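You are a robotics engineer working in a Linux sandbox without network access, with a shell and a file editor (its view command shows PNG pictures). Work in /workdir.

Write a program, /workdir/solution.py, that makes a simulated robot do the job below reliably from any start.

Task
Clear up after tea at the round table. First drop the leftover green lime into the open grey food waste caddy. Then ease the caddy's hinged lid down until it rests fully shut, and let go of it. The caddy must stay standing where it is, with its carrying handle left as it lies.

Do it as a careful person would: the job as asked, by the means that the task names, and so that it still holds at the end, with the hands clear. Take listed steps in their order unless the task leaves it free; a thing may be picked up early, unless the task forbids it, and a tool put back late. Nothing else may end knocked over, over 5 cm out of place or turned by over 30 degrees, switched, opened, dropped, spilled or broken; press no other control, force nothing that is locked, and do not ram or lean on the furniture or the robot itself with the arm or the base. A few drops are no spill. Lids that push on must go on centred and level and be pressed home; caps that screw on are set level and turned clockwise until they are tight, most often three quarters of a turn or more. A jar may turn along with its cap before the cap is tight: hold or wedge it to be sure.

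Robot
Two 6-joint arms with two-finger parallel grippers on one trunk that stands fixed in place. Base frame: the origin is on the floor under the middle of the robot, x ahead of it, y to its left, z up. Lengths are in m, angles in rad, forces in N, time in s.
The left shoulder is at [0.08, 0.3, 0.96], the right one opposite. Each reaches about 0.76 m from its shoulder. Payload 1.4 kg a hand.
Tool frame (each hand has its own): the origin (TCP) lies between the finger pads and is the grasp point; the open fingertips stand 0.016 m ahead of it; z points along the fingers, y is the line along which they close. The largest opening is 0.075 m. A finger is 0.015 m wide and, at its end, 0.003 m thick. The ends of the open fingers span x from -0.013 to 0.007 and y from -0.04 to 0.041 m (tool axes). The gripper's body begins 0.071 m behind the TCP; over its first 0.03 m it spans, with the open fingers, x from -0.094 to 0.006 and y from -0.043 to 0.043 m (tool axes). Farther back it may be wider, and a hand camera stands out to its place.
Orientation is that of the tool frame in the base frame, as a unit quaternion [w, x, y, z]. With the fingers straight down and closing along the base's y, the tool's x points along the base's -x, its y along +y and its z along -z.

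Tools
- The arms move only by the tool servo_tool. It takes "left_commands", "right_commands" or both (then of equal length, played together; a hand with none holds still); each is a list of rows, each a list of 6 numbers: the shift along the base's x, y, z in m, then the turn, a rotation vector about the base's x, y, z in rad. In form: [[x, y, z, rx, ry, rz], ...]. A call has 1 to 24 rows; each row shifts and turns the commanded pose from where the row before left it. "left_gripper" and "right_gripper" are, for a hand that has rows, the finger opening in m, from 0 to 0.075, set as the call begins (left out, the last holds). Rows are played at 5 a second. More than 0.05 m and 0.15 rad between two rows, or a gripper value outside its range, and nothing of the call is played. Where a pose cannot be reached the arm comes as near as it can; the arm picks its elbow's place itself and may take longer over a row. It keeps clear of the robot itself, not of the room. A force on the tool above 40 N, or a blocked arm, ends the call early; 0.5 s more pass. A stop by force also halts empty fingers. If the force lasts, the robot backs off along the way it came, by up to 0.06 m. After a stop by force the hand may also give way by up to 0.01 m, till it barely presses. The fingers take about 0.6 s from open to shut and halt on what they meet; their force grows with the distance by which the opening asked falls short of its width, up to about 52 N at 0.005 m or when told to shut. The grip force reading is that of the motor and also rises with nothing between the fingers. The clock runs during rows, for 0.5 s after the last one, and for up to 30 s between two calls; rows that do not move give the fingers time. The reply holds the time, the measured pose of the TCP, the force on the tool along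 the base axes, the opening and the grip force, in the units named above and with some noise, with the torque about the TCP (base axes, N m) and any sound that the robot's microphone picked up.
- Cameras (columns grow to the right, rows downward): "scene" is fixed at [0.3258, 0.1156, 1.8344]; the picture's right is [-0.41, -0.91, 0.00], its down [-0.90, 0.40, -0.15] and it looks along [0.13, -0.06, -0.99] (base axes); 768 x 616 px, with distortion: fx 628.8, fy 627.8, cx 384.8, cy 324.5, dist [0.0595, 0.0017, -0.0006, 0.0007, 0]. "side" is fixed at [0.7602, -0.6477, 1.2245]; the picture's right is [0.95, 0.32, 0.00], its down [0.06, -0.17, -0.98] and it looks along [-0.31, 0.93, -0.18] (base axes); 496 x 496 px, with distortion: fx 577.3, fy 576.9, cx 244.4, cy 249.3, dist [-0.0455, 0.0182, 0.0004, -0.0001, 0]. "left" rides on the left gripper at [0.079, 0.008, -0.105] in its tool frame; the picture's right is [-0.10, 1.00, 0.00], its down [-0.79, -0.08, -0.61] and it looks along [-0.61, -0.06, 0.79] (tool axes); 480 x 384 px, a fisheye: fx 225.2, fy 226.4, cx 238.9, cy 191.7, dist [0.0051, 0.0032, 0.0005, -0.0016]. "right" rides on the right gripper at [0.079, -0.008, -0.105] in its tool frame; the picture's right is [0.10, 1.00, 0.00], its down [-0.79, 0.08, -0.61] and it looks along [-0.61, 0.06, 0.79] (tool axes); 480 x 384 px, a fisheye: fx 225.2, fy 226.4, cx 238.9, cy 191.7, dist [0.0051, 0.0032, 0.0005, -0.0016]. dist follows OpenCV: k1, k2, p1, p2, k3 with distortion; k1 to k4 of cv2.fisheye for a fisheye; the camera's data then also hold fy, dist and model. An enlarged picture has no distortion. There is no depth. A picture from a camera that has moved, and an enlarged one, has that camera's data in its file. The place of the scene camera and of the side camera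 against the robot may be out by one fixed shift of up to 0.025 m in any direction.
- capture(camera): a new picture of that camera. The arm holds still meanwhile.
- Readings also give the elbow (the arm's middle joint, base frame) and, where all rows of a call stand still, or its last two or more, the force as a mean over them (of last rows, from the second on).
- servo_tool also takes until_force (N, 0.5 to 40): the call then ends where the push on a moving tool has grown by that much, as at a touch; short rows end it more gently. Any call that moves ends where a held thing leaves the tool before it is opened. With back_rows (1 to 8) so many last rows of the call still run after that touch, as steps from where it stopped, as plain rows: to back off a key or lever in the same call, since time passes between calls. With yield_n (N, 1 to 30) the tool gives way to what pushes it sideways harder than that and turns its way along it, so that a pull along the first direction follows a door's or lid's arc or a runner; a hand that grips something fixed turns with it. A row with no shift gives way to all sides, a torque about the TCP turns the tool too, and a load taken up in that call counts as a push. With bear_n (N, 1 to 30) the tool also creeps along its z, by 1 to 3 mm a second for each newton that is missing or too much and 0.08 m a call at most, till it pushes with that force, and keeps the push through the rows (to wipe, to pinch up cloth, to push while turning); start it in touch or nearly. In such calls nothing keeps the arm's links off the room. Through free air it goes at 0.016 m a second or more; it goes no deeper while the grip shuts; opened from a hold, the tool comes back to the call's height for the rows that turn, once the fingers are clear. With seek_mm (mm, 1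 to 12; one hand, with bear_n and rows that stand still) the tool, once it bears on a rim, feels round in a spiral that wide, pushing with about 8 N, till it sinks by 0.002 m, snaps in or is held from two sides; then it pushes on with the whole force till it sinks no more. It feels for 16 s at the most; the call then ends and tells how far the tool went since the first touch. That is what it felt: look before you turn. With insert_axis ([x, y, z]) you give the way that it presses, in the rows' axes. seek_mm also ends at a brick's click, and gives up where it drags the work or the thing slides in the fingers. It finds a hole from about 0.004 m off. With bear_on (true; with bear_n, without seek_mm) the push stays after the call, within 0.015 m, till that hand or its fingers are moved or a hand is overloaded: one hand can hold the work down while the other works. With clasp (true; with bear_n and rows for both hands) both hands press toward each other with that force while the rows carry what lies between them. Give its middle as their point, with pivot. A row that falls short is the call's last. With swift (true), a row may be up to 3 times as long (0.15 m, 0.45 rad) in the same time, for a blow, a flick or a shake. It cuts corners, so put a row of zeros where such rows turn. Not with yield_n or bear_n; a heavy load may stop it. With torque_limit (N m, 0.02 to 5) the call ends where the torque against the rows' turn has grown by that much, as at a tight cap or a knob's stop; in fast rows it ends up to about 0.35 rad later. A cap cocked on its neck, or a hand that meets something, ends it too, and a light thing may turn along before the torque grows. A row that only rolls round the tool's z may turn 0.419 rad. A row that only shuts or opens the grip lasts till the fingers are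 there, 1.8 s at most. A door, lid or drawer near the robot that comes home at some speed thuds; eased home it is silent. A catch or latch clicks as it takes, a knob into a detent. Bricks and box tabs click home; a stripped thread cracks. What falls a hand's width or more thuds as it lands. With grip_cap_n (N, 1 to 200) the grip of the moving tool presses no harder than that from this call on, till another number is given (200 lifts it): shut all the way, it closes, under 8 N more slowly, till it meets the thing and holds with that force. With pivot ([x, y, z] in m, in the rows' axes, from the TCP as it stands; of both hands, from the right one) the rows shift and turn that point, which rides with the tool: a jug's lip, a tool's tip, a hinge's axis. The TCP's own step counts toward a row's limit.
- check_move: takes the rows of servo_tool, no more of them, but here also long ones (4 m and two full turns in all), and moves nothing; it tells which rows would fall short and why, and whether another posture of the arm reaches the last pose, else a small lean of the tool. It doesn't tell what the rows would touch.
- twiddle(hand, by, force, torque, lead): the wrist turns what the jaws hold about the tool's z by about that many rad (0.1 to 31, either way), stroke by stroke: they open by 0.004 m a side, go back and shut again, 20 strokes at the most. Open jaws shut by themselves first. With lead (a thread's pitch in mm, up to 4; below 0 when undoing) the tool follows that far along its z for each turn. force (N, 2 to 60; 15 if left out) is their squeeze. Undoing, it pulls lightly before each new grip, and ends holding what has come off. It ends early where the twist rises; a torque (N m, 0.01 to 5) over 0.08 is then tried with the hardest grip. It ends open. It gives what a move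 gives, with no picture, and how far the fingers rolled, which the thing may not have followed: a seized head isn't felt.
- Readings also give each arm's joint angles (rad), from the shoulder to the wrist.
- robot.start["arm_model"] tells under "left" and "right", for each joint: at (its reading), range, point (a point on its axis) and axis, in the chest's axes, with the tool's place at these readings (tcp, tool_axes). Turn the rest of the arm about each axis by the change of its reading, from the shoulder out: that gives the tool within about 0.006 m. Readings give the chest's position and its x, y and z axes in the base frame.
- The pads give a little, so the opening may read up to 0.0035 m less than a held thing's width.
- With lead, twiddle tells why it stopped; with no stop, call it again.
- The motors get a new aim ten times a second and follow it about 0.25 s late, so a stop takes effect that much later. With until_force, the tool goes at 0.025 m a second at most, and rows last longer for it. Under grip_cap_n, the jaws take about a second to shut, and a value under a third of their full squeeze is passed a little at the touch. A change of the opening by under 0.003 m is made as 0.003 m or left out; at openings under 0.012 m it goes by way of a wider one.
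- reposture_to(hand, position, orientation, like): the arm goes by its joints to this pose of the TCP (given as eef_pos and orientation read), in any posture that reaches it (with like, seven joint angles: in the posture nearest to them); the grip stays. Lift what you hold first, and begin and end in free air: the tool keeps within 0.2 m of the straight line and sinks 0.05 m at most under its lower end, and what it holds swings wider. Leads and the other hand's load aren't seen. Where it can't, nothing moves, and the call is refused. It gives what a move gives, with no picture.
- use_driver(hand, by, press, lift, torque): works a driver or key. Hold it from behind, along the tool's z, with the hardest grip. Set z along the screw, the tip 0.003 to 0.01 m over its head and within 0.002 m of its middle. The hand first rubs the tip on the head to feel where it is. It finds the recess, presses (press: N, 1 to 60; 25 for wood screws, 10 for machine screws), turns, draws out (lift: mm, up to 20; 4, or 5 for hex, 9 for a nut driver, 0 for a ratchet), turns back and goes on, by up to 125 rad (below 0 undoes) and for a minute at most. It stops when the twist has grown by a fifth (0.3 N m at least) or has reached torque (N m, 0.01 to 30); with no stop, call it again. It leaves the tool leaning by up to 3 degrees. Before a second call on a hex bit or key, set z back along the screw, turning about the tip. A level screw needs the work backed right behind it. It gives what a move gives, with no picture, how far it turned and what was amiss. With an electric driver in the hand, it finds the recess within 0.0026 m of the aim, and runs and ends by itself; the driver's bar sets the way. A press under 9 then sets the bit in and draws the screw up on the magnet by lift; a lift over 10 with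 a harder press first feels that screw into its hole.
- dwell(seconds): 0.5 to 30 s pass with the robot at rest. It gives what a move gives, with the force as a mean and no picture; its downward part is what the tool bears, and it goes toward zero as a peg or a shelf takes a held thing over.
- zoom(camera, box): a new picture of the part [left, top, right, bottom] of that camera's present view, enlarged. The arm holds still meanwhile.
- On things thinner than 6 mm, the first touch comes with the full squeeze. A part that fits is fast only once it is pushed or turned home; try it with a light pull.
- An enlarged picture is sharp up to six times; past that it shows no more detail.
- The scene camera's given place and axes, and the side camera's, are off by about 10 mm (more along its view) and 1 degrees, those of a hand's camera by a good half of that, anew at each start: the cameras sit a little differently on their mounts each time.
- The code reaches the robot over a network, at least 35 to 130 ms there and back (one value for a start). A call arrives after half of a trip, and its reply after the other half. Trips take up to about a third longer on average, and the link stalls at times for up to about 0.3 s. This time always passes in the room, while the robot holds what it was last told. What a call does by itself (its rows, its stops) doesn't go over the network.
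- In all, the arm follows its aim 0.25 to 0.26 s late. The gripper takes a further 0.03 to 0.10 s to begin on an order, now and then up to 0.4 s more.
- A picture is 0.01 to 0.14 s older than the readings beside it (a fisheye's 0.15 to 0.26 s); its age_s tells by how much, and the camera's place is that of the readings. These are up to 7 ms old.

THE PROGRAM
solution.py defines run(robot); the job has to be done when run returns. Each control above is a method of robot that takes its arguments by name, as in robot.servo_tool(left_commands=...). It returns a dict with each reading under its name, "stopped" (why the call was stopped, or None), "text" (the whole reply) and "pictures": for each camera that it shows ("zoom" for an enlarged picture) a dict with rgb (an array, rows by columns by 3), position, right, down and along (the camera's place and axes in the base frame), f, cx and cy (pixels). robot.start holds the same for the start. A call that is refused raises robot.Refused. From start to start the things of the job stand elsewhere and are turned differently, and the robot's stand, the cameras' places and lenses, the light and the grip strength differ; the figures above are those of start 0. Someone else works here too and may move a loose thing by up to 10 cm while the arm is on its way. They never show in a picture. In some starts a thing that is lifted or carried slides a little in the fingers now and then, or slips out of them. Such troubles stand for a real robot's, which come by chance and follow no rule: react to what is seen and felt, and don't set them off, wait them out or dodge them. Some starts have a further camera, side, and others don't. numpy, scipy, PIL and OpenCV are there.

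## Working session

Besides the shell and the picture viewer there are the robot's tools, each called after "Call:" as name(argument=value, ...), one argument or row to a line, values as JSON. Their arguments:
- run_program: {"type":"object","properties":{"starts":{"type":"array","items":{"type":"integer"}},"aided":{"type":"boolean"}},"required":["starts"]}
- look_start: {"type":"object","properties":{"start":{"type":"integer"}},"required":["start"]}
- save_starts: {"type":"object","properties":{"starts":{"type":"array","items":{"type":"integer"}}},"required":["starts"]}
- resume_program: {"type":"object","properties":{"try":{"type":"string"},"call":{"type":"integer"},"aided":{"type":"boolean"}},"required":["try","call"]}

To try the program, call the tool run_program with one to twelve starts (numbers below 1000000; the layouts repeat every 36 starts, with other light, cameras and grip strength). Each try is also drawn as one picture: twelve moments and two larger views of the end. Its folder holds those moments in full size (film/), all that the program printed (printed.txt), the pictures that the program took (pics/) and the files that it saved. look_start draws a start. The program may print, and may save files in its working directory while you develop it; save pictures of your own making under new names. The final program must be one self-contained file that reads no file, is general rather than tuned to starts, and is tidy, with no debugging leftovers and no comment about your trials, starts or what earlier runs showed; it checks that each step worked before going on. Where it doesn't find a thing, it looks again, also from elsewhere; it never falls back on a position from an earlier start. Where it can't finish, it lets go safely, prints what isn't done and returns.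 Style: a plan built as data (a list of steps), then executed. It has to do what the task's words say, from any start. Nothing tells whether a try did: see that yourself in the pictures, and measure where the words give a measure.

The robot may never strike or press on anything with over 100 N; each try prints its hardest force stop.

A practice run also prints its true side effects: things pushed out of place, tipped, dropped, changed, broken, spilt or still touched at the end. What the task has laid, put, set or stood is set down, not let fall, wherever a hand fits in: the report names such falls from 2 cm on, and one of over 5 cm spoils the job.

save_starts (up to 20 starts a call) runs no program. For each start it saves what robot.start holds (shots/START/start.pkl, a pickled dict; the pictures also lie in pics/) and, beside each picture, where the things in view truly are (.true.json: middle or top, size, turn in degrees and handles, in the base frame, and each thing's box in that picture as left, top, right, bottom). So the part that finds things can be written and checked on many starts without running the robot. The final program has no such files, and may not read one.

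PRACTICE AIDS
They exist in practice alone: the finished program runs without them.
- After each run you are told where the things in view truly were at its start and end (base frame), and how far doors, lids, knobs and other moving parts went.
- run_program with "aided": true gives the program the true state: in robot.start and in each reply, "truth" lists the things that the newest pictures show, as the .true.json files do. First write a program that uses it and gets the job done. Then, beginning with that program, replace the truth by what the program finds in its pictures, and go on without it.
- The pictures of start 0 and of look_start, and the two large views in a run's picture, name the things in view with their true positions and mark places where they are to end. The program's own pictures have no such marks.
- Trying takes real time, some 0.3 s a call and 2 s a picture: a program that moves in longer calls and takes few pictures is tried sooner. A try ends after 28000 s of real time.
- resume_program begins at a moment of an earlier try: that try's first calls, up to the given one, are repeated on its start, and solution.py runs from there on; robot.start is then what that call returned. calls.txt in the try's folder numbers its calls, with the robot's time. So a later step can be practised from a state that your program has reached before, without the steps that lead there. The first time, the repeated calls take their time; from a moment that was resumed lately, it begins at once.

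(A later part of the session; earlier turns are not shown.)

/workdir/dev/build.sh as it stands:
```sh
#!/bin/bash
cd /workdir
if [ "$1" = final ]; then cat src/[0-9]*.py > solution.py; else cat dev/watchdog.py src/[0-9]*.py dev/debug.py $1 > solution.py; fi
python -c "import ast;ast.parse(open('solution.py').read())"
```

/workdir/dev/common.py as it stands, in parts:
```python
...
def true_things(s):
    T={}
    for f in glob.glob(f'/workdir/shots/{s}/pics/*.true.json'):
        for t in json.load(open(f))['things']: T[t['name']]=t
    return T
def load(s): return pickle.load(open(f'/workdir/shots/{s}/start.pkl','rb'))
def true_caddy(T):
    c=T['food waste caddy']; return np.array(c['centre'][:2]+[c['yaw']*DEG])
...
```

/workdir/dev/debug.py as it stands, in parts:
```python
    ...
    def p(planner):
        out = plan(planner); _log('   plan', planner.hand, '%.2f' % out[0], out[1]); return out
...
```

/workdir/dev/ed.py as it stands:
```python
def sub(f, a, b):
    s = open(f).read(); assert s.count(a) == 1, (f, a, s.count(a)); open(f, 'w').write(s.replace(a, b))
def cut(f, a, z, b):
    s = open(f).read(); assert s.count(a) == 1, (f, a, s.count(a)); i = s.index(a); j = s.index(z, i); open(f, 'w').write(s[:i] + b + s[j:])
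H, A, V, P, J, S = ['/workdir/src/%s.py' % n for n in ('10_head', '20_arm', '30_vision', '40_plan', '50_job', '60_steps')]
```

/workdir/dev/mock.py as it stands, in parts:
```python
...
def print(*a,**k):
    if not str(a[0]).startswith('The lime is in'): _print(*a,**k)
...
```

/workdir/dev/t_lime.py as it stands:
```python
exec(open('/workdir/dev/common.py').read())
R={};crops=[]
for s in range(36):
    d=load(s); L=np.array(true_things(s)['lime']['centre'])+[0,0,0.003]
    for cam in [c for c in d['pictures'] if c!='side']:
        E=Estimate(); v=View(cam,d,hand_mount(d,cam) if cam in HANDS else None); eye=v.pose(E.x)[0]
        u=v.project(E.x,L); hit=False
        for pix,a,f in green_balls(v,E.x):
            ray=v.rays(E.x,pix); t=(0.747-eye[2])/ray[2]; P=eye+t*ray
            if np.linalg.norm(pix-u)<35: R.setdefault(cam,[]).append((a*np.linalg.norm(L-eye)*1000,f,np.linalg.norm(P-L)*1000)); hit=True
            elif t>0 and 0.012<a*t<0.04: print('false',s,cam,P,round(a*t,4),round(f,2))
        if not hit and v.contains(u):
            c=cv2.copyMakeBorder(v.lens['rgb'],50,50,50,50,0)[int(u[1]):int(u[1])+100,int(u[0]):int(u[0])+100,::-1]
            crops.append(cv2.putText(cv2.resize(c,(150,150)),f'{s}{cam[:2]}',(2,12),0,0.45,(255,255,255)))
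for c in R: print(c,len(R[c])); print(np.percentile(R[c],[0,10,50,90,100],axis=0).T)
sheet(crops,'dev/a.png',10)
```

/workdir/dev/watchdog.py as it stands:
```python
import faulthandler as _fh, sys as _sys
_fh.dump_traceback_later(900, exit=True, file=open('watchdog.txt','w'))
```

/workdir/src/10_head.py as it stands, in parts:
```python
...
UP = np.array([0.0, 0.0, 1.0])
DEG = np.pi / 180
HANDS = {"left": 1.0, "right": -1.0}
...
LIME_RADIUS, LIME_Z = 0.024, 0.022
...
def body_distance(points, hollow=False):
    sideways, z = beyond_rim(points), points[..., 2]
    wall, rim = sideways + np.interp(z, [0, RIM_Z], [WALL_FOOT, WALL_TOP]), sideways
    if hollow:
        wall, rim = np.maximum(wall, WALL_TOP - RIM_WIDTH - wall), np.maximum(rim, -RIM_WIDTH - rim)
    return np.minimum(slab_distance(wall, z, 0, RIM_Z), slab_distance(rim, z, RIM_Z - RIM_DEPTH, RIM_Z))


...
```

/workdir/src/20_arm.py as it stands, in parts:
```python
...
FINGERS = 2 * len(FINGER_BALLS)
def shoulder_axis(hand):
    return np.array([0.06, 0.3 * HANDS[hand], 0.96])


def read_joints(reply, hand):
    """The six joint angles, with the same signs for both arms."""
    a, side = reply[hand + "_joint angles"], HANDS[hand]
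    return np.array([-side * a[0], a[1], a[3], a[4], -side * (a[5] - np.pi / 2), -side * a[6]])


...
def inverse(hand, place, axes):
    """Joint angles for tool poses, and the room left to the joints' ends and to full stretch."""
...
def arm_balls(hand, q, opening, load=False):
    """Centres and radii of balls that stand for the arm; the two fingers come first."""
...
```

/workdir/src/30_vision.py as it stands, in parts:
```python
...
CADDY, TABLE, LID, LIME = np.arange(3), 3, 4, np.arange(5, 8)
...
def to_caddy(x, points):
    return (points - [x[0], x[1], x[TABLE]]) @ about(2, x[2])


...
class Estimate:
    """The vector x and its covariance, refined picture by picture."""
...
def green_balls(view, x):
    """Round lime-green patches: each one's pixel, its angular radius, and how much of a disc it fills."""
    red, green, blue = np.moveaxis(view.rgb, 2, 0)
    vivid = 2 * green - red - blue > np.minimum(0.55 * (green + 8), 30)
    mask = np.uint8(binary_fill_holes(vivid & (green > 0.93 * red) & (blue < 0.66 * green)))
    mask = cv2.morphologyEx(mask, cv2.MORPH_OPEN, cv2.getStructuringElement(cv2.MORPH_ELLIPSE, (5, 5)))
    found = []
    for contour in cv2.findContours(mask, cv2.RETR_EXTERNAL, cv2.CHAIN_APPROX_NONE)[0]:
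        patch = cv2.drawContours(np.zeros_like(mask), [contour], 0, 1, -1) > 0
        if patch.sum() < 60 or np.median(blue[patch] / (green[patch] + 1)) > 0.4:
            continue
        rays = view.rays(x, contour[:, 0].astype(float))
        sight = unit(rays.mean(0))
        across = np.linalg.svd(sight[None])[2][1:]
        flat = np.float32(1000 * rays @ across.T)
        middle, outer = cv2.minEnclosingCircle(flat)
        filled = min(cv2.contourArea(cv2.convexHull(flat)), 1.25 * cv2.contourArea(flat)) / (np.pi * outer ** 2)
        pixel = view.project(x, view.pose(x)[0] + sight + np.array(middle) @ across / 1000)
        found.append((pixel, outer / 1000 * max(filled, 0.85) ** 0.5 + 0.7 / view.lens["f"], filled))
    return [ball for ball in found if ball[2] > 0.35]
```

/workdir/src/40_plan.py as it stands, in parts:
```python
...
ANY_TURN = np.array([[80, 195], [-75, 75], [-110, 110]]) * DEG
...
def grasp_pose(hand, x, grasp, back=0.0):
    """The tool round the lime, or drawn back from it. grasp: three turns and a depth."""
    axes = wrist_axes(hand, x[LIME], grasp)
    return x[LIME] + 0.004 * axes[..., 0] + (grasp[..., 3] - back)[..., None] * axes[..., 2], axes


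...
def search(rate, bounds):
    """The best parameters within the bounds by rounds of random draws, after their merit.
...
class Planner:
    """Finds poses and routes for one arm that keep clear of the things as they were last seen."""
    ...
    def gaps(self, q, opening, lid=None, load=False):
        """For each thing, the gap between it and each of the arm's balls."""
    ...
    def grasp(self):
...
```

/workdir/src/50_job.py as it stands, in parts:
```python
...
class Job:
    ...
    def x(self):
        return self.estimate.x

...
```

View /workdir/dev/a.png

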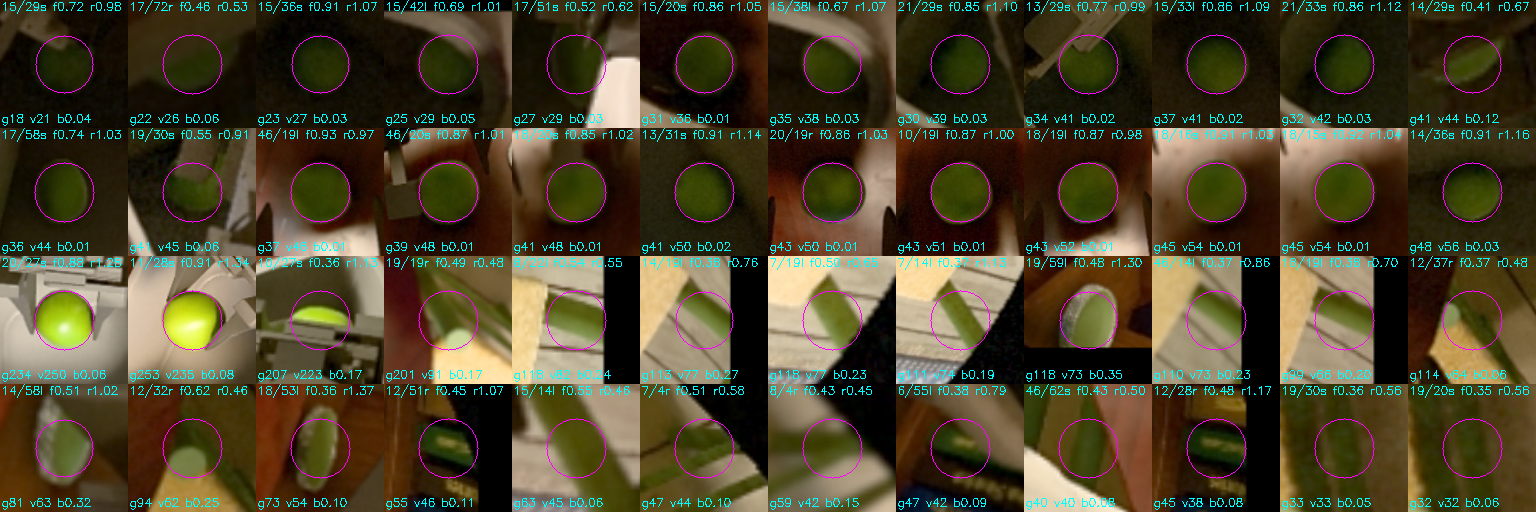

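```bash
cd /workdir; python - <<'EOF'
exec(open('dev/ed.py').read())
sub(V,'''    vivid = 2 * green - red - blue > np.minimum(0.55 * (green + 8), 30)
    mask = np.uint8(binary_fill_holes(vivid & (green > 0.93 * red) & (blue < 0.66 * green)))
''','''    purity = (2 * green - red - blue) / (green + 8)
    vivid = purity > np.minimum(0.55, 30 / (green + 8))
    mask = np.uint8(binary_fill_holes(vivid & (green > 0.93 * red) & (blue < 0.66 * green)))
''')
sub(V,'''np.median(blue[patch] / (green[patch] + 1)) > 0.4:''','''np.median(purity[patch]) < 0.7:''')
EOF
timeout 300 python dev/t_lime.py 2>&1 | grep -v false; timeout 250 python dev/t_lime3.py 015 021
```

```text
scene 36
[[23.849 24.731 25.479 26.285 26.798]
 [ 0.738  0.843  0.889  0.92   0.926]
 [ 3.275  7.854 21.712 36.115 42.35 ]]
left 34
[[23.354 23.647 24.76  25.875 26.22 ]
 [ 0.828  0.854  0.89   0.923  0.939]
 [ 1.178  9.901 19.192 35.089 44.403]]
right 29
[[20.781 21.131 22.572 23.986 26.32 ]
 [ 0.582  0.649  0.77   0.818  0.866]
 [ 6.026  9.122 27.007 52.833 73.634]]
37 whole 0
```

View /workdir/dev/a.png

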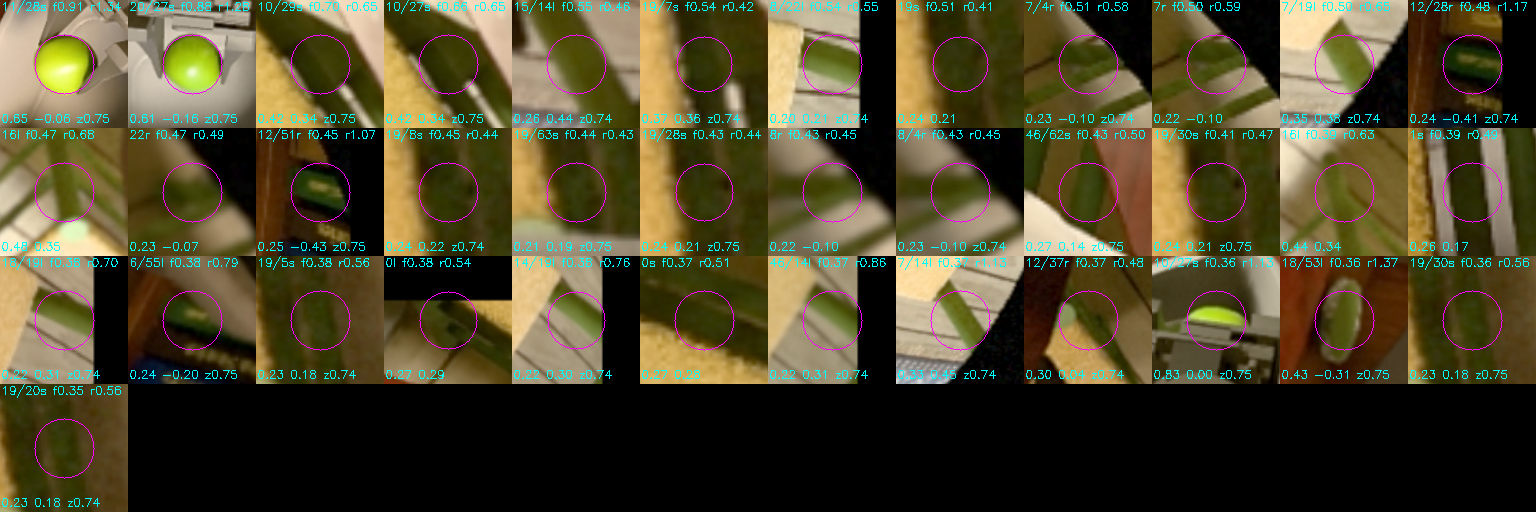

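```bash
cd /workdir; dev/build.sh; (timeout 500 python dev/mock.py 22 23 24 25 26 > /tmp/m1 2>&1 & timeout 500 python dev/mock.py 27 30 31 32 34 > /tmp/m2 2>&1; wait); cat /tmp/m1 /tmp/m2
```

```text
22 t77 calls 29 pics 24 room 0.26 cpu 5 L0.4/0.99 R0.5/0.97 r0.5/0.88 r0.5/1.01 r0.4/1.13 rest3.8 r0.9/0.99 r0.5/1.00
23 t92 calls 37 pics 24 room 0.27 cpu 6 L0.9/1.16 l0.2/0.89 l0.8/1.20 l0.7/1.15 rest2.5 l0.9/0.99 l0.6/1.01
24 t93 calls 35 pics 24 room 0.27 cpu 6 L0.5/0.99 R0.6/1.00 l0.3/0.89 l0.5/0.99 l0.7/1.10 rest3.3 l0.9/0.99 l0.6/1.01
25 t94 calls 34 pics 24 room 0.26 cpu 8 L1.1/1.14 R1.3/1.25 l0.2/0.89 l1.0/1.12 l0.8/1.15 r0.7/1.13 rest3.2 r0.7/0.99 r0.4/1.01
26 t96 calls 36 pics 24 room 0.26 cpu 5 L0.4/0.99 l0.3/0.89 l0.4/0.98 l0.5/0.97 r0.7/1.10 rest2.5 r0.8/0.99 r0.5/1.01
27 t82 calls 32 pics 24 room 0.25 cpu 6 L0.6/1.02 R0.4/0.98 r0.6/0.89 r0.4/0.98 r0.5/0.96 l0.4/1.08 rest3.5 l0.9/0.99 l0.6/1.00
30 t98 calls 33 pics 24 room 0.24 cpu 6 L0.8/0.99 R0.5/0.99 l0.3/0.88 l0.8/1.00 l0.6/1.15 rest3.1 l0.6/0.99 l0.6/1.01
31 t83 calls 34 pics 24 room 0.28 cpu 7 L0.8/0.97 R0.6/0.98 r0.8/0.97 r0.5/0.97 r0.4/0.96 l0.3/1.09 rest4.3 l1.1/0.96 r0.3/0.99 r0.3/1.00
32 t93 calls 33 pics 24 room 0.21 cpu 5 L0.6/1.01 R0.5/1.02 r0.7/0.94 r0.5/1.04 r0.7/1.09 rest3.5 r1.0/0.99 r0.4/1.01
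34 t83 calls 28 pics 24 room 0.21 cpu 5 L0.3/0.98 R0.6/0.98 l0.6/0.90 l0.3/0.98 l0.7/1.15 rest3.5 l1.0/0.99 l0.5/1.01
```

Call:
run_program(
  starts=[58,59,60,61,62,63,66,67,68,70],
  aided=true,
)

```text
start 58: the program ran to its end; ended at 110 s after 60 calls; force stops 0; side effects: none; picture: runs/022_start58/film.png
truly, at the start (base frame, m): lime middle [0.457, -0.029, 0.744], turned -129.0 degrees; food waste caddy middle [0.652, 0.013, 0.819], turned -123.0 degrees; food waste caddy lid middle [0.762, -0.058, 1.004], turned to 108.0 degrees (shut 0.0, open 108.0); food waste caddy handle middle [0.731, -0.038, 0.878], turned to -94.0 degrees (shut -94.0, open 94.0); cornflower teacup middle [0.796, -0.139, 0.754], turned -59.0 degrees
truly, at the end (base frame, m): lime middle [0.71, 0.036, 0.749], turned -71.0 degrees; food waste caddy middle [0.651, 0.012, 0.819], turned -122.0 degrees; food waste caddy lid middle [0.65, 0.013, 0.92], turned to -0.0 degrees (shut 0.0, open 108.0); food waste caddy handle middle [0.73, -0.038, 0.878], turned to -94.0 degrees (shut -94.0, open 94.0); cornflower teacup middle [0.796, -0.139, 0.754], turned -59.0 degrees
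truly, parts that move: food waste caddy lid turns from 0 (shut) to 108 (open) degrees: 108 at the start, -0 to 108 on the way, -0 at the end; food waste caddy handle turns from -94 (shut) to 94 (open) degrees: -94 at the start, -94 to -94 on the way, -94 at the end
The lime is in the caddy, and the lid is shut.

start 59: the program ran to its end; ended at 110 s after 60 calls; force stops 0; side effects: none; picture: runs/022_start59/film.png
truly, at the start (base frame, m): lime middle [0.477, 0.256, 0.744], turned -25.0 degrees; food waste caddy middle [0.486, -0.049, 0.819], turned -35.0 degrees; food waste caddy lid middle [0.561, 0.057, 1.004], turned to 108.0 degrees (shut 0.0, open 108.0); food waste caddy handle middle [0.54, 0.028, 0.878], turned to -94.0 degrees (shut -94.0, open 94.0); cornflower teacup middle [0.762, -0.102, 0.754], turned -59.0 degrees; marigold teacup middle [0.829, 0.275, 0.754], turned -43.0 degrees
truly, at the end (base frame, m): lime middle [0.416, -0.04, 0.751], turned -49.0 degrees; food waste caddy middle [0.484, -0.049, 0.819], turned -36.0 degrees; food waste caddy lid middle [0.484, -0.05, 0.92], turned to -0.0 degrees (shut 0.0, open 108.0); food waste caddy handle middle [0.539, 0.027, 0.878], turned to -94.0 degrees (shut -94.0, open 94.0); cornflower teacup middle [0.762, -0.102, 0.754], turned -59.0 degrees
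truly, parts that move: food waste caddy lid turns from 0 (shut) to 108 (open) degrees: 108 at the start, -0 to 108 on the way, -0 at the end; food waste caddy handle turns from -94 (shut) to 94 (open) degrees: -94 at the start, -94 to -94 on the way, -94 at the end
The lime is in the caddy, and the lid is shut.

start 60: the program ran to its end; ended at 104 s after 60 calls; force stops 0; side effects: none; picture: runs/022_start60/film.png
truly, at the start (base frame, m): lime middle [0.367, 0.101, 0.744], turned -151.0 degrees; food waste caddy middle [0.472, -0.057, 0.819], turned -94.0 degrees; food waste caddy lid middle [0.602, -0.065, 1.004], turned to 108.0 degrees (shut 0.0, open 108.0); cornflower teacup middle [0.624, -0.24, 0.754], turned -59.0 degrees; food waste caddy handle middle [0.566, -0.063, 0.878], turned to -94.0 degrees (shut -94.0, open 94.0)
truly, at the end (base frame, m): lime middle [0.52, -0.088, 0.748], turned 16.0 degrees; food waste caddy middle [0.473, -0.058, 0.819], turned -94.0 degrees; food waste caddy lid middle [0.472, -0.058, 0.92], turned to -0.0 degrees (shut 0.0, open 108.0); cornflower teacup middle [0.624, -0.24, 0.754], turned -59.0 degrees; food waste caddy handle middle [0.566, -0.064, 0.878], turned to -94.0 degrees (shut -94.0, open 94.0); marigold teacup middle [0.829, 0.275, 0.754], turned -43.0 degrees
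truly, parts that move: food waste caddy lid turns from 0 (shut) to 108 (open) degrees: 108 at the start, -0 to 108 on the way, -0 at the end; food waste caddy handle turns from -94 (shut) to 94 (open) degrees: -94 at the start, -94 to -94 on the way, -94 at the end
The lime is in the caddy, and the lid is shut.

start 61: the program ran to its end; ended at 131 s after 73 calls; force stops 0; side effects: none; picture: runs/022_start61/film.png
truly, at the start (base frame, m): lime middle [0.402, 0.121, 0.744], turned -116.0 degrees; food waste caddy middle [0.503, -0.018, 0.819], turned 31.0 degrees; food waste caddy lid middle [0.437, 0.095, 1.004], turned to 108.0 degrees (shut 0.0, open 108.0); food waste caddy handle middle [0.455, 0.063, 0.878], turned to -94.0 degrees (shut -94.0, open 94.0); cornflower teacup middle [0.657, -0.137, 0.754], turned -59.0 degrees
truly, at the end (base frame, m): lime middle [0.433, -0.002, 0.749], turned -104.0 degrees; food waste caddy middle [0.503, -0.018, 0.819], turned 30.0 degrees; food waste caddy lid middle [0.503, -0.019, 0.92], turned to -0.0 degrees (shut 0.0, open 108.0); food waste caddy handle middle [0.455, 0.063, 0.878], turned to -94.0 degrees (shut -94.0, open 94.0); cornflower teacup middle [0.657, -0.137, 0.754], turned -59.0 degrees
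truly, parts that move: food waste caddy lid turns from 0 (shut) to 108 (open) degrees: 108 at the start, -0 to 108 on the way, -0 at the end; food waste caddy handle turns from -94 (shut) to 94 (open) degrees: -94 at the start, -94 to -94 on the way, -94 at the end
The lime is in the caddy, and the lid is shut.

start 62: the program ran to its end; ended at 105 s after 62 calls; force stops 0; side effects: none; picture: runs/022_start62/film.png
truly, at the start (base frame, m): lime middle [0.557, 0.18, 0.744], turned -133.0 degrees; food waste caddy middle [0.489, -0.052, 0.819], turned -167.0 degrees; food waste caddy lid middle [0.517, -0.179, 1.004], turned to 108.0 degrees (shut 0.0, open 108.0); cornflower teacup middle [0.342, -0.217, 0.754], turned -149.0 degrees; food waste caddy handle middle [0.509, -0.143, 0.878], turned to -94.0 degrees (shut -94.0, open 94.0); marigold teacup middle [0.735, -0.298, 0.754], turned -133.0 degrees
truly, at the end (base frame, m): lime middle [0.545, -0.057, 0.749], turned -121.0 degrees; food waste caddy middle [0.49, -0.052, 0.819], turned -168.0 degrees; food waste caddy lid middle [0.489, -0.051, 0.92], turned to -0.0 degrees (shut 0.0, open 108.0); cornflower teacup middle [0.342, -0.217, 0.754], turned -149.0 degrees; food waste caddy handle middle [0.509, -0.144, 0.878], turned to -94.0 degrees (shut -94.0, open 94.0); marigold teacup middle [0.735, -0.298, 0.754], turned -133.0 degrees
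truly, parts that move: food waste caddy lid turns from 0 (shut) to 108 (open) degrees: 108 at the start, -0 to 108 on the way, -0 at the end; food waste caddy handle turns from -94 (shut) to 94 (open) degrees: -94 at the start, -94 to -94 on the way, -94 at the end
The lime is in the caddy, and the lid is shut.

start 63: the program ran to its end; ended at 128 s after 65 calls; force stops 0; side effects: none; picture: runs/022_start63/film.png
truly, at the start (base frame, m): lime middle [0.418, 0.046, 0.744], turned -145.0 degrees; food waste caddy middle [0.609, -0.046, 0.819], turned -54.0 degrees; food waste caddy lid middle [0.714, 0.03, 1.004], turned to 108.0 degrees (shut 0.0, open 108.0); cornflower teacup middle [0.693, -0.242, 0.754], turned -59.0 degrees; food waste caddy handle middle [0.685, 0.009, 0.878], turned to -94.0 degrees (shut -94.0, open 94.0)
truly, at the end (base frame, m): lime middle [0.675, -0.051, 0.749], turned 27.0 degrees; food waste caddy middle [0.611, -0.048, 0.819], turned -53.0 degrees; food waste caddy lid middle [0.61, -0.048, 0.92], turned to -0.0 degrees (shut 0.0, open 108.0); cornflower teacup middle [0.693, -0.242, 0.754], turned -59.0 degrees; food waste caddy handle middle [0.686, 0.009, 0.878], turned to -94.0 degrees (shut -94.0, open 94.0)
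truly, parts that move: food waste caddy lid turns from 0 (shut) to 108 (open) degrees: 108 at the start, -0 to 108 on the way, -0 at the end; food waste caddy handle turns from -94 (shut) to 94 (open) degrees: -94 at the start, -94 to -94 on the way, -94 at the end
The lime is in the caddy, and the lid is shut.

start 66: the program ran to its end; ended at 113 s after 62 calls; force stops 0; side effects: none; picture: runs/022_start66/film.png
truly, at the start (base frame, m): lime middle [0.354, 0.188, 0.744], turned 57.0 degrees; food waste caddy middle [0.505, 0.092, 0.819], turned -40.0 degrees; food waste caddy lid middle [0.588, 0.192, 1.004], turned to 108.0 degrees (shut 0.0, open 108.0); food waste caddy handle middle [0.565, 0.164, 0.878], turned to -94.0 degrees (shut -94.0, open 94.0); cornflower teacup middle [0.632, -0.112, 0.754], turned -59.0 degrees
truly, at the end (base frame, m): lime middle [0.506, 0.058, 0.748], turned -80.0 degrees; food waste caddy middle [0.505, 0.092, 0.819], turned -40.0 degrees; food waste caddy lid middle [0.504, 0.091, 0.92], turned to -0.0 degrees (shut 0.0, open 108.0); food waste caddy handle middle [0.565, 0.164, 0.878], turned to -94.0 degrees (shut -94.0, open 94.0); cornflower teacup middle [0.632, -0.112, 0.754], turned -59.0 degrees
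truly, parts that move: food waste caddy lid turns from 0 (shut) to 108 (open) degrees: 108 at the start, -0 to 108 on the way, -0 at the end; food waste caddy handle turns from -94 (shut) to 94 (open) degrees: -94 at the start, -94 to -94 on the way, -94 at the end
The lime is in the caddy, and the lid is shut.

start 67: the program ran to its end; ended at 127 s after 64 calls; force stops 0; side effects: none; picture: runs/022_start67/film.png
truly, at the start (base frame, m): lime middle [0.411, 0.013, 0.744], turned 136.0 degrees; food waste caddy middle [0.532, -0.106, 0.819], turned -44.0 degrees; food waste caddy lid middle [0.622, -0.012, 1.004], turned to 108.0 degrees (shut 0.0, open 108.0); cornflower teacup middle [0.679, -0.256, 0.754], turned -59.0 degrees; food waste caddy handle middle [0.597, -0.039, 0.878], turned to -94.0 degrees (shut -94.0, open 94.0)
truly, at the end (base frame, m): lime middle [0.528, -0.105, 0.748], turned 158.0 degrees; food waste caddy middle [0.534, -0.107, 0.819], turned -43.0 degrees; food waste caddy lid middle [0.533, -0.108, 0.92], turned to -0.0 degrees (shut 0.0, open 108.0); cornflower teacup middle [0.679, -0.256, 0.754], turned -59.0 degrees; food waste caddy handle middle [0.598, -0.039, 0.878], turned to -94.0 degrees (shut -94.0, open 94.0)
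truly, parts that move: food waste caddy lid turns from 0 (shut) to 108 (open) degrees: 108 at the start, -0 to 108 on the way, -0 at the end; food waste caddy handle turns from -94 (shut) to 94 (open) degrees: -94 at the start, -94 to -94 on the way, -94 at the end
The lime is in the caddy, and the lid is shut.

start 68: the program ran to its end; ended at 114 s after 62 calls; force stops 0; side effects: none; picture: runs/022_start68/film.png
truly, at the start (base frame, m): lime middle [0.431, 0.001, 0.744], turned 163.0 degrees; food waste caddy middle [0.547, -0.216, 0.819], turned -42.0 degrees; food waste caddy lid middle [0.634, -0.119, 1.004], turned to 108.0 degrees (shut 0.0, open 108.0); food waste caddy handle middle [0.61, -0.146, 0.878], turned to -94.0 degrees (shut -94.0, open 94.0)
truly, at the end (base frame, m): lime middle [0.495, -0.18, 0.749], turned 126.0 degrees; food waste caddy middle [0.545, -0.215, 0.819], turned -42.0 degrees; food waste caddy lid middle [0.545, -0.216, 0.92], turned to -0.0 degrees (shut 0.0, open 108.0); food waste caddy handle middle [0.609, -0.146, 0.878], turned to -94.0 degrees (shut -94.0, open 94.0)
truly, parts that move: food waste caddy lid turns from 0 (shut) to 108 (open) degrees: 108 at the start, -0 to 108 on the way, -0 at the end; food waste caddy handle turns from -94 (shut) to 94 (open) degrees: -94 at the start, -94 to -94 on the way, -94 at the end
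The lime is in the caddy, and the lid is shut.

start 70: the program ran to its end; ended at 94 s after 57 calls; force stops 0; side effects: none; picture: runs/022_start70/film.png
truly, at the start (base frame, m): lime middle [0.394, -0.044, 0.744], turned -142.0 degrees; food waste caddy middle [0.58, 0.037, 0.819], turned -66.0 degrees; food waste caddy lid middle [0.699, 0.09, 1.004], turned to 108.0 degrees (shut 0.0, open 108.0); food waste caddy handle middle [0.666, 0.075, 0.878], turned to -94.0 degrees (shut -94.0, open 94.0); cornflower teacup middle [0.801, -0.205, 0.754], turned -59.0 degrees
truly, at the end (base frame, m): lime middle [0.635, 0.04, 0.75], turned -57.0 degrees; food waste caddy middle [0.581, 0.037, 0.819], turned -66.0 degrees; food waste caddy lid middle [0.581, 0.036, 0.92], turned to -0.0 degrees (shut 0.0, open 108.0); food waste caddy handle middle [0.667, 0.075, 0.878], turned to -94.0 degrees (shut -94.0, open 94.0); cornflower teacup middle [0.801, -0.205, 0.754], turned -59.0 degrees
truly, parts that move: food waste caddy lid turns from 0 (shut) to 108 (open) degrees: 108 at the start, -0 to 108 on the way, -0 at the end; food waste caddy handle turns from -94 (shut) to 94 (open) degrees: -94 at the start, -94 to -94 on the way, -94 at the end
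The lime is in the caddy, and the lid is shut.
```

```bash
cd /workdir; python dev/summ.py 022
```

```text
start58 | s71 l81 r61 s72 l62 s72 l64 s77 s71 r83 r92 r49 r42 r!42 s76 r74 s75 | lid 85.9 53.9 26.6 11.3 3.8 2.6 | Fz 3.0 | 25:drop_ thud; 57:press click
start59 | s71 l70 r70 s71 l60 s72 l59 s71 s71 l61 l61 l57 l67 l75 s68 l78 s65 | lid 85.0 54.7 23.6 9.4 3.3 2.6 | Fz 3.2 | 25:drop_ thud; 57:press click
start60 | s66 l60 r67 s67 l66 s66 l66 s63 s64 l74 l81 l69 l67 l60 s63 l71 s61 | lid 84.7 54.1 27.4 10.1 4.3 2.5 | Fz 3.7 | 25:drop_ thud; 57:press click
start61 | s65 l61 r63 s67 l50 s68 l52 s77 s71 r57 r61 r66 r65 r70 s59 r94 s67 | lid 86.4 56.9 26.5 11.0 3.5 2.5 | Fz 2.7 | 34:drop_ thud; 70:press click
start62 | s74 l!50 r!47 s74 l52 s75 l42 s73 s74 r75 r75 r69 r64 r64 s77 r91 s76 | lid 82.4 55.2 25.3 10.4 2.8 2.5 | Fz 2.2 | 25:drop_ thud; 59:press click
start63 | s72 l68 r65 s71 r59 s72 r!26 s74 s71 l75 l75 l65 l61 l59 s65 r76 s63 | lid 86.3 53.9 26.4 9.9 3.2 2.6 | Fz 3.6 | 25:drop_ caddy moved 2,1; 25:drop_ thud; 44:ease_ caddy moved 0,-3; 62:press click
start66 | s72 l56 r!54 s72 l66 s73 l63 s75 s73 l61 l56 l68 l61 l60 s74 l87 s86 | lid 85.9 57.6 25.4 10.7 2.6 | Fz 2.6 | 25:drop_ thud; 59:press click
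start67 | s67 l69 r70 s66 r68 s67 r!35 s68 s66 l64 l55 l57 l67 l64 s65 r82 s63 | lid 83.3 53.4 26.0 9.0 2.9 2.6 | Fz 2.7 | 27:drop_ thud; 61:press click
start68 | s74 l67 r!58 s75 l77 s75 l!00 s75 s76 r63 r67 r65 r62 r61 s71 r76 s70 | lid 84.3 56.5 26.3 11.1 4.6 2.6 | Fz 2.5 | 25:drop_ thud; 59:press click
start70 | s75 l56 r67 s75 l71 s75 l65 s71 s75 l74 l76 l68 l70 l68 s62 l85 s59 | lid 86.1 55.6 26.7 9.4 2.9 2.5 | Fz 2.1 | 25:drop_ thud; 54:press click
```

View /workdir/runs/022_start61/film.png

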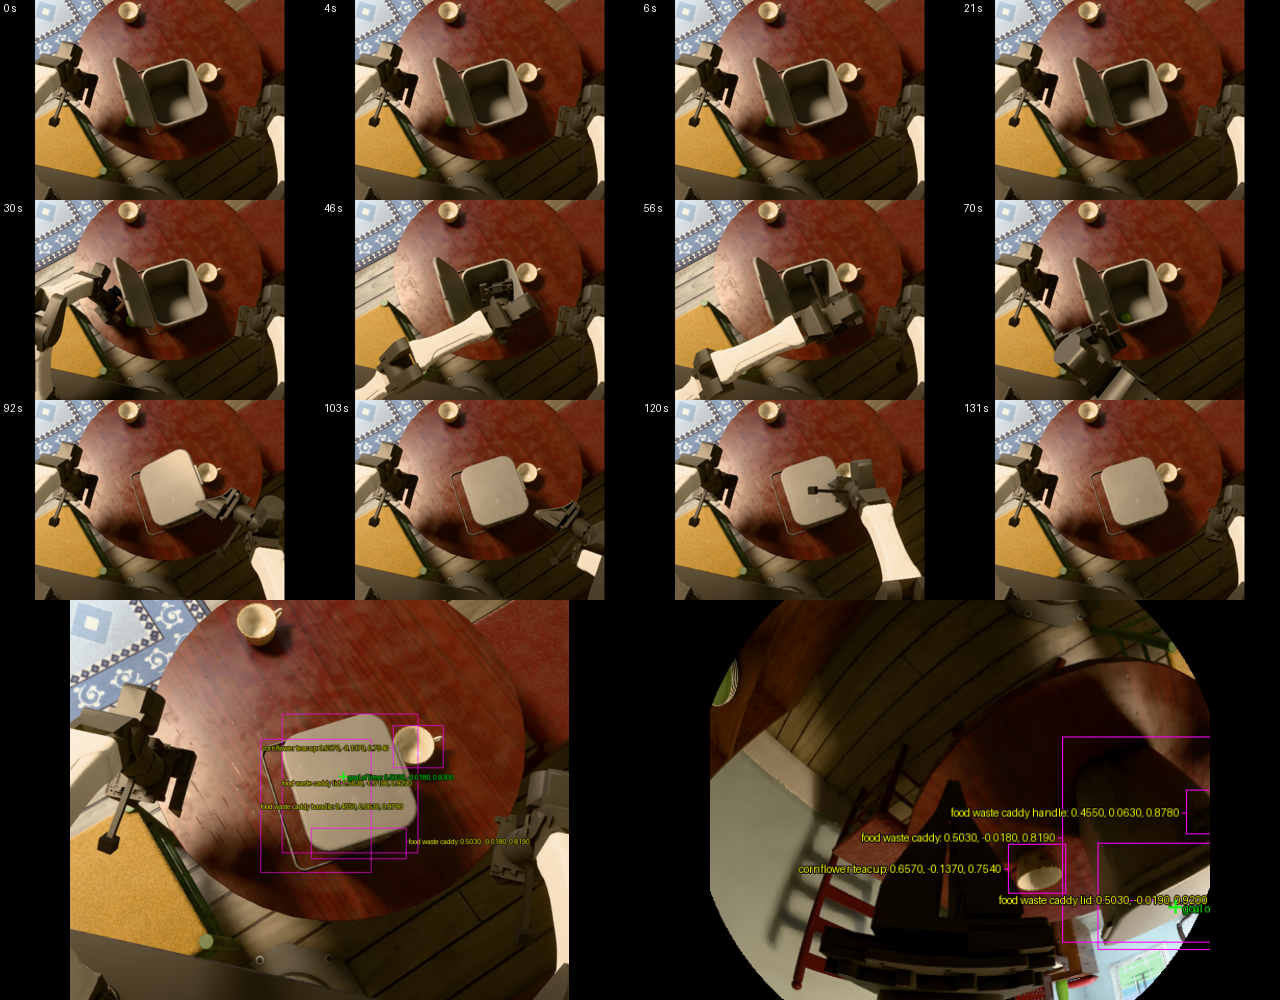

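```bash
cd /workdir; timeout 300 python dev/t_16.py
```

```text
0 0.006 -0.01 0.008 leeway -0.08 [120.  -7. -32.] [-10.  -8.] stretch -1.6 {'table': -2, 'body': 37, 'lime': 6} hand-table -2
0 0.006 -0.013 0 leeway -0.06 [122.   3.  26.] [-13.   0.] stretch -1.2 {'table': -2, 'body': 49, 'lime': 13} hand-table -2
0 0.006 -0.013 0.008 leeway -0.02 [121.   5.  31.] [-12.   8.] stretch -0.4 {'table': 0, 'body': 57, 'lime': 6} hand-table -0
0 0.006 -0.016 0.008 leeway 0.12 [121.   6.  35.] [-16.   7.] stretch 3.9 {'table': 1, 'body': 56, 'lime': 7} hand-table 4
0 0.003 -0.01 0.008 leeway -0.01 [119.   4.  35.] [-9.  8.] stretch -0.2 {'table': -3, 'body': 51, 'lime': 6} hand-table -0
0 0.003 -0.013 0 leeway 0.00 [121.   6.  33.] [-13.   0.] stretch 1.2 {'table': -3, 'body': 51, 'lime': 14} hand-table 0
0 0.003 -0.013 0.008 leeway 0.12 [120.  -3. -39.] [-13.  -8.] stretch 3.6 {'table': -2, 'body': 38, 'lime': 6} hand-table 6
0 0.003 -0.016 0.008 leeway 0.21 [128.   1. 110.] [-16.   8.] stretch 5.9 {'table': -2, 'body': 22, 'lime': 6} hand-table 27
0.006 0.006 -0.01 0.008 leeway -0.16 [119.   6.  31.] [-10.   8.] stretch -4.0 {'table': -5, 'body': 59, 'lime': 7} hand-table -5
0.006 0.006 -0.013 0 leeway -0.15 [120.   6.  29.] [-12.   0.] stretch -3.4 {'table': -5, 'body': 56, 'lime': 13} hand-table -5
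0.006 0.006 -0.013 0.008 leeway -0.05 [119.   7.  34.] [-13.   8.] stretch -1.2 {'table': -2, 'body': 61, 'lime': 6} hand-table -2
0.006 0.006 -0.016 0.008 leeway 0.03 [119.   1. -33.] [-16.  -8.] stretch 0.7 {'table': 0, 'body': 54, 'lime': 6} hand-table 1
0.006 0.003 -0.01 0.008 leeway -0.08 [118. -10. -39.] [-10.  -8.] stretch -1.5 {'table': -3, 'body': 28, 'lime': 6} hand-table -3
0.006 0.003 -0.013 0 leeway -0.08 [120.  -8. -35.] [-13.   0.] stretch -2.0 {'table': -3, 'body': 41, 'lime': 13} hand-table -2
0.006 0.003 -0.013 0.008 leeway -0.00 [118.   9.  41.] [-13.   7.] stretch 1.6 {'table': -3, 'body': 62, 'lime': 7} hand-table -0
0.006 0.003 -0.016 0.008 leeway 0.13 [118.   1.  41.] [-16.   8.] stretch 5.0 {'table': -2, 'body': 43, 'lime': 6} hand-table 6
```

View /workdir/shots/16/pics/000_scene.png

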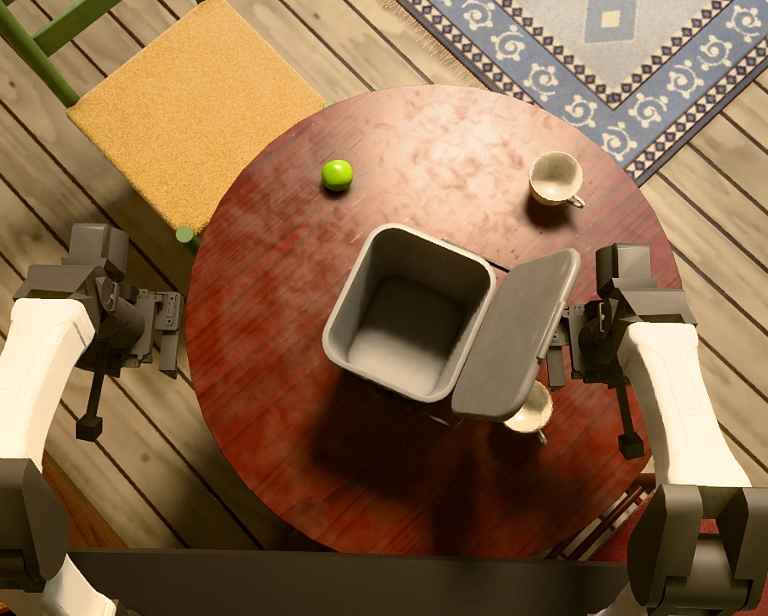

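```bash
cd /workdir; cat > dev/t_moved.py <<'EOF'
exec(open('dev/common.py').read())
from multiprocessing import Pool
def one(s):
    d=load(s); T=true_things(s); x=Estimate().x; x[CADDY]=true_caddy(T); L=np.array(T['lime']['centre'][:2])
    cups=[np.array(t['centre'][:2]) for n,t in T.items() if 'cup' in n]; rnd=np.random.default_rng(s); out=[]
    for k in range(200):
        a=rnd.uniform(0,6.283); p=L+rnd.uniform(0.04,0.1)*np.array([np.cos(a),np.sin(a)]); x[LIME]=[*p,0.747]
        gap=body_distance(to_caddy(x,x[LIME]))-LIME_RADIUS; cg=min([np.linalg.norm(p-c)-0.065 for c in cups]+[1])
        if gap<0.0 or cg<0.0 or p[0]<0.33: continue
        m=[Planner(h,read_joints(d,h),x,cups,arm_balls(o,read_joints(d,o),0.075),True).grasp()[0] for h,o in [('left','right'),('right','left')]]
        out.append((s,*p,*to_caddy(x,x[LIME])[:2],gap,cg,max(m),min(np.linalg.norm(p-shoulder_axis(h)[:2]) for h in HANDS)))
        if len(out)==10: break
    return out
if __name__=='__main__':
    R=np.array(sum(Pool(2).map(one,range(36)),[])); np.save('/tmp/moved.npy',R)
    bad=np.isinf(R[:,7]); print(len(R),'infeasible',bad.sum())
    for lo,hi in [(0,.01),(.01,.02),(.02,.03),(.03,.04),(.04,.06),(.06,1)]:
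        k=(R[:,5]>=lo)&(R[:,5]<hi); print(lo,hi,k.sum(),bad[k].sum(),'weak',(R[k,7]<0.1).sum())
    print(R[bad][:,[0,1,2,3,4,5,6,8]])
EOF
time timeout 550 python dev/t_moved.py
```

```text
360 infeasible 25
0 0.01 12 8 weak 11
0.01 0.02 14 3 weak 7
0.02 0.03 11 3 weak 3
0.03 0.04 10 1 weak 1
0.04 0.06 40 2 weak 2
0.06 1 273 8 weak 8
[[ 3.     0.432 -0.062 -0.07   0.12   0.021  0.3    0.442]
 [ 3.     0.418 -0.069 -0.086  0.12   0.022  0.307  0.426]
 [ 3.     0.535 -0.014  0.043  0.118  0.018  0.263  0.555]
 [ 6.     0.436  0.106 -0.093  0.109  0.015  0.241  0.423]
 [ 6.     0.457  0.118 -0.085  0.132  0.034  0.237  0.437]
 [ 7.     0.483  0.046 -0.116  0.044  0.004  0.263  0.493]
 [ 7.     0.563  0.102 -0.099  0.14   0.046  0.262  0.541]
 [ 7.     0.562  0.097 -0.096  0.135  0.04   0.258  0.541]
 [13.     0.513  0.013 -0.105  0.095  0.01   0.287  0.536]
 [15.     0.342  0.033 -0.113  0.012  0.001  0.276  0.388]
 [15.     0.332  0.035 -0.123  0.008  0.01   0.286  0.379]
 [15.     0.338  0.031 -0.115  0.008  0.002  0.278  0.387]
 [15.     0.364  0.071 -0.119  0.055  0.006  0.276  0.38 ]
 [16.     0.803  0.093 -0.233 -0.259  0.218  0.332  0.771]
 [16.     0.722  0.03  -0.182 -0.171  0.118  0.264  0.715]
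 [16.     0.816 -0.006 -0.283 -0.173  0.201  0.238  0.812]
 [16.     0.837  0.083 -0.269 -0.263  0.244  0.33   0.806]
 [16.     0.785  0.134 -0.201 -0.291  0.226  0.37   0.743]
 [16.     0.798  0.126 -0.216 -0.289  0.232  0.364  0.758]
 [16.     0.848  0.034 -0.298 -0.221  0.239  0.285  0.832]
 [16.     0.726  0.016 -0.191 -0.16   0.117  0.25   0.724]
 [25.     0.489  0.116  0.057  0.122  0.022  0.239  0.467]
 [30.     0.373  0.098 -0.105 -0.08   0.     0.269  0.372]
 [30.     0.406  0.151 -0.114 -0.018  0.001  0.282  0.376]
 [31.     0.501  0.024 -0.113  0.072  0.003  0.267  0.52 ]]
real	1m9.098s
user	2m0.723s
sys	0m4.375s
```

```bash
cd /workdir; cat > dev/t_16.py <<'EOF'
exec(open('dev/common.py').read())
s=16; d=load(s); T=true_things(s)
x=Estimate().x; x[CADDY]=true_caddy(T); x[LIME]=T['lime']['centre'][:2]+[0.747]
P=Planner('left',read_joints(d,'left'),x,[np.array(t['centre'][:2]) for n,t in T.items() if 'cup' in n],arm_balls('right',read_joints(d,'right'),0.075),True)
for dx in (0,0.008):
 x[LIME[0]]=0.752+dx
 for up in (0,0.005,0.009):
  for dep in (-0.010,-0.014,-0.018,-0.022):
    def poses(draws):
        p,a=grasp_pose('left',x,draws[:,None],np.array([0.085,0.03,0.0])); return p+up*UP,a
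    def rate(draws): return P.rate(poses(draws),0*draws[:,0],0.064,close={"table":0.003,"lime":0.0})[0],0*draws[:,0]
    m,g=search(rate,[[95*DEG,140*DEG],*ANY_TURN[1:],[dep,dep+1e-5]]); q,room=inverse('left',*poses(g[None]))
    G=P.gaps(q[0,-1],0.064)
    print(dx,up,dep,'leeway %.2f'%rate(g[None])[0][0],(g[:3]/DEG).round(),'stretch %.1f'%(room[0,-1]*100),{k:round(v.min()*1000) for k,v in G.items() if k in('table','body','lime')},'hand-table %.0f'%(G['table'][FINGERS:].min()*1000))
EOF
timeout 300 python dev/t_16.py; python - <<'EOF'
exec(open('/workdir/dev/common.py').read())
for s in range(0,36,3):
    t=true_things(s)['lime']; print(s,t['size'],t['centre'][2],t['tilt'],end=' | ')
EOF
```

```text
0 0 -0.01 leeway -0.03 [121.   9.  37.] stretch -0.7 {'table': -3, 'body': 57, 'lime': 8} hand-table -0
0 0 -0.014 leeway 0.12 [122.   9.  42.] stretch 3.2 {'table': -2, 'body': 57, 'lime': 8} hand-table 6
0 0 -0.018 leeway 0.29 [122.   6.  43.] stretch 7.2 {'table': -1, 'body': 49, 'lime': 8} hand-table 10
0 0 -0.022 leeway 0.57 [128.   1. 110.] stretch 14.4 {'table': 1, 'body': 27, 'lime': 9} hand-table 26
0 0.005 -0.01 leeway 0.23 [119.   5.  45.] stretch 5.8 {'table': -1, 'body': 45, 'lime': 5} hand-table 9
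0 0.005 -0.014 leeway 0.47 [127.   2. 110.] stretch 11.9 {'table': 0, 'body': 28, 'lime': 5} hand-table 23
0 0.005 -0.018 leeway 0.72 [126.   4. 109.] stretch 18.1 {'table': 1, 'body': 34, 'lime': 5} hand-table 27
0 0.005 -0.022 leeway 0.91 [125.  10. 104.] stretch 22.9 {'table': 2, 'body': 49, 'lime': 6} hand-table 35
0 0.009 -0.01 leeway 0.59 [124.   4. 110.] stretch 14.8 {'table': 1, 'body': 32, 'lime': 1} hand-table 21
0 0.009 -0.014 leeway 0.79 [123.   7. 106.] stretch 19.7 {'table': 2, 'body': 42, 'lime': 1} hand-table 28
0 0.009 -0.018 leeway 0.97 [122.  10. 100.] stretch 24.6 {'table': 3, 'body': 47, 'lime': 2} hand-table 35
0 0.009 -0.022 leeway 1.00 [120.  14.  77.] stretch 25.6 {'table': 3, 'body': 57, 'lime': 4} hand-table 40
0.008 0 -0.01 leeway -0.13 [119. -11. -40.] stretch -3.1 {'table': -4, 'body': 32, 'lime': 7} hand-table -4
0.008 0 -0.014 leeway 0.02 [120.  -8. -41.] stretch 0.6 {'table': -3, 'body': 35, 'lime': 8} hand-table 1
0.008 0 -0.018 leeway 0.14 [129.   3. 110.] stretch 3.6 {'table': -2, 'body': 33, 'lime': 8} hand-table 25
0.008 0 -0.022 leeway 0.43 [127.   3. 110.] stretch 10.8 {'table': 0, 'body': 33, 'lime': 9} hand-table 24
0.008 0.005 -0.01 leeway 0.12 [118.   9.  48.] stretch 3.0 {'table': -2, 'body': 55, 'lime': 5} hand-table 5
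0.008 0.005 -0.014 leeway 0.34 [124.   3. 110.] stretch 8.6 {'table': -1, 'body': 32, 'lime': 4} hand-table 20
0.008 0.005 -0.018 leeway 0.61 [124.   5. 110.] stretch 15.2 {'table': 1, 'body': 39, 'lime': 5} hand-table 22
0.008 0.005 -0.022 leeway 0.79 [123.   9. 106.] stretch 19.8 {'table': 2, 'body': 48, 'lime': 6} hand-table 29
0.008 0.009 -0.01 leeway 0.46 [122.   6. 110.] stretch 11.6 {'table': 0, 'body': 40, 'lime': 1} hand-table 18
0.008 0.009 -0.014 leeway 0.67 [121.  10. 108.] stretch 16.7 {'table': 1, 'body': 51, 'lime': 1} hand-table 23
0.008 0.009 -0.018 leeway 0.83 [120.  13. 103.] stretch 20.7 {'table': 2, 'body': 58, 'lime': 2} hand-table 29
0.008 0.009 -0.022 leeway 1.00 [119.  11.  95.] stretch 25.0 {'table': 3, 'body': 52, 'lime': 3} hand-table 36
0 [0.052, 0.05, 0.048] 0.744 34 | 3 [0.052, 0.05, 0.048] 0.744 26 | 6 [0.052, 0.05, 0.048] 0.744 34 | 9 [0.052, 0.05, 0.048] 0.744 26 | 12 [0.052, 0.05, 0.048] 0.744 34 | 15 [0.052, 0.05, 0.048] 0.744 34 | 18 [0.052, 0.05, 0.048] 0.744 34 | 21 [0.052, 0.05, 0.048] 0.744 26 | 24 [0.052, 0.05, 0.048] 0.744 26 | 27 [0.052, 0.05, 0.048] 0.744 34 | 30 [0.052, 0.05, 0.048] 0.744 34 | 33 [0.052, 0.05, 0.048] 0.744 34 | 
```

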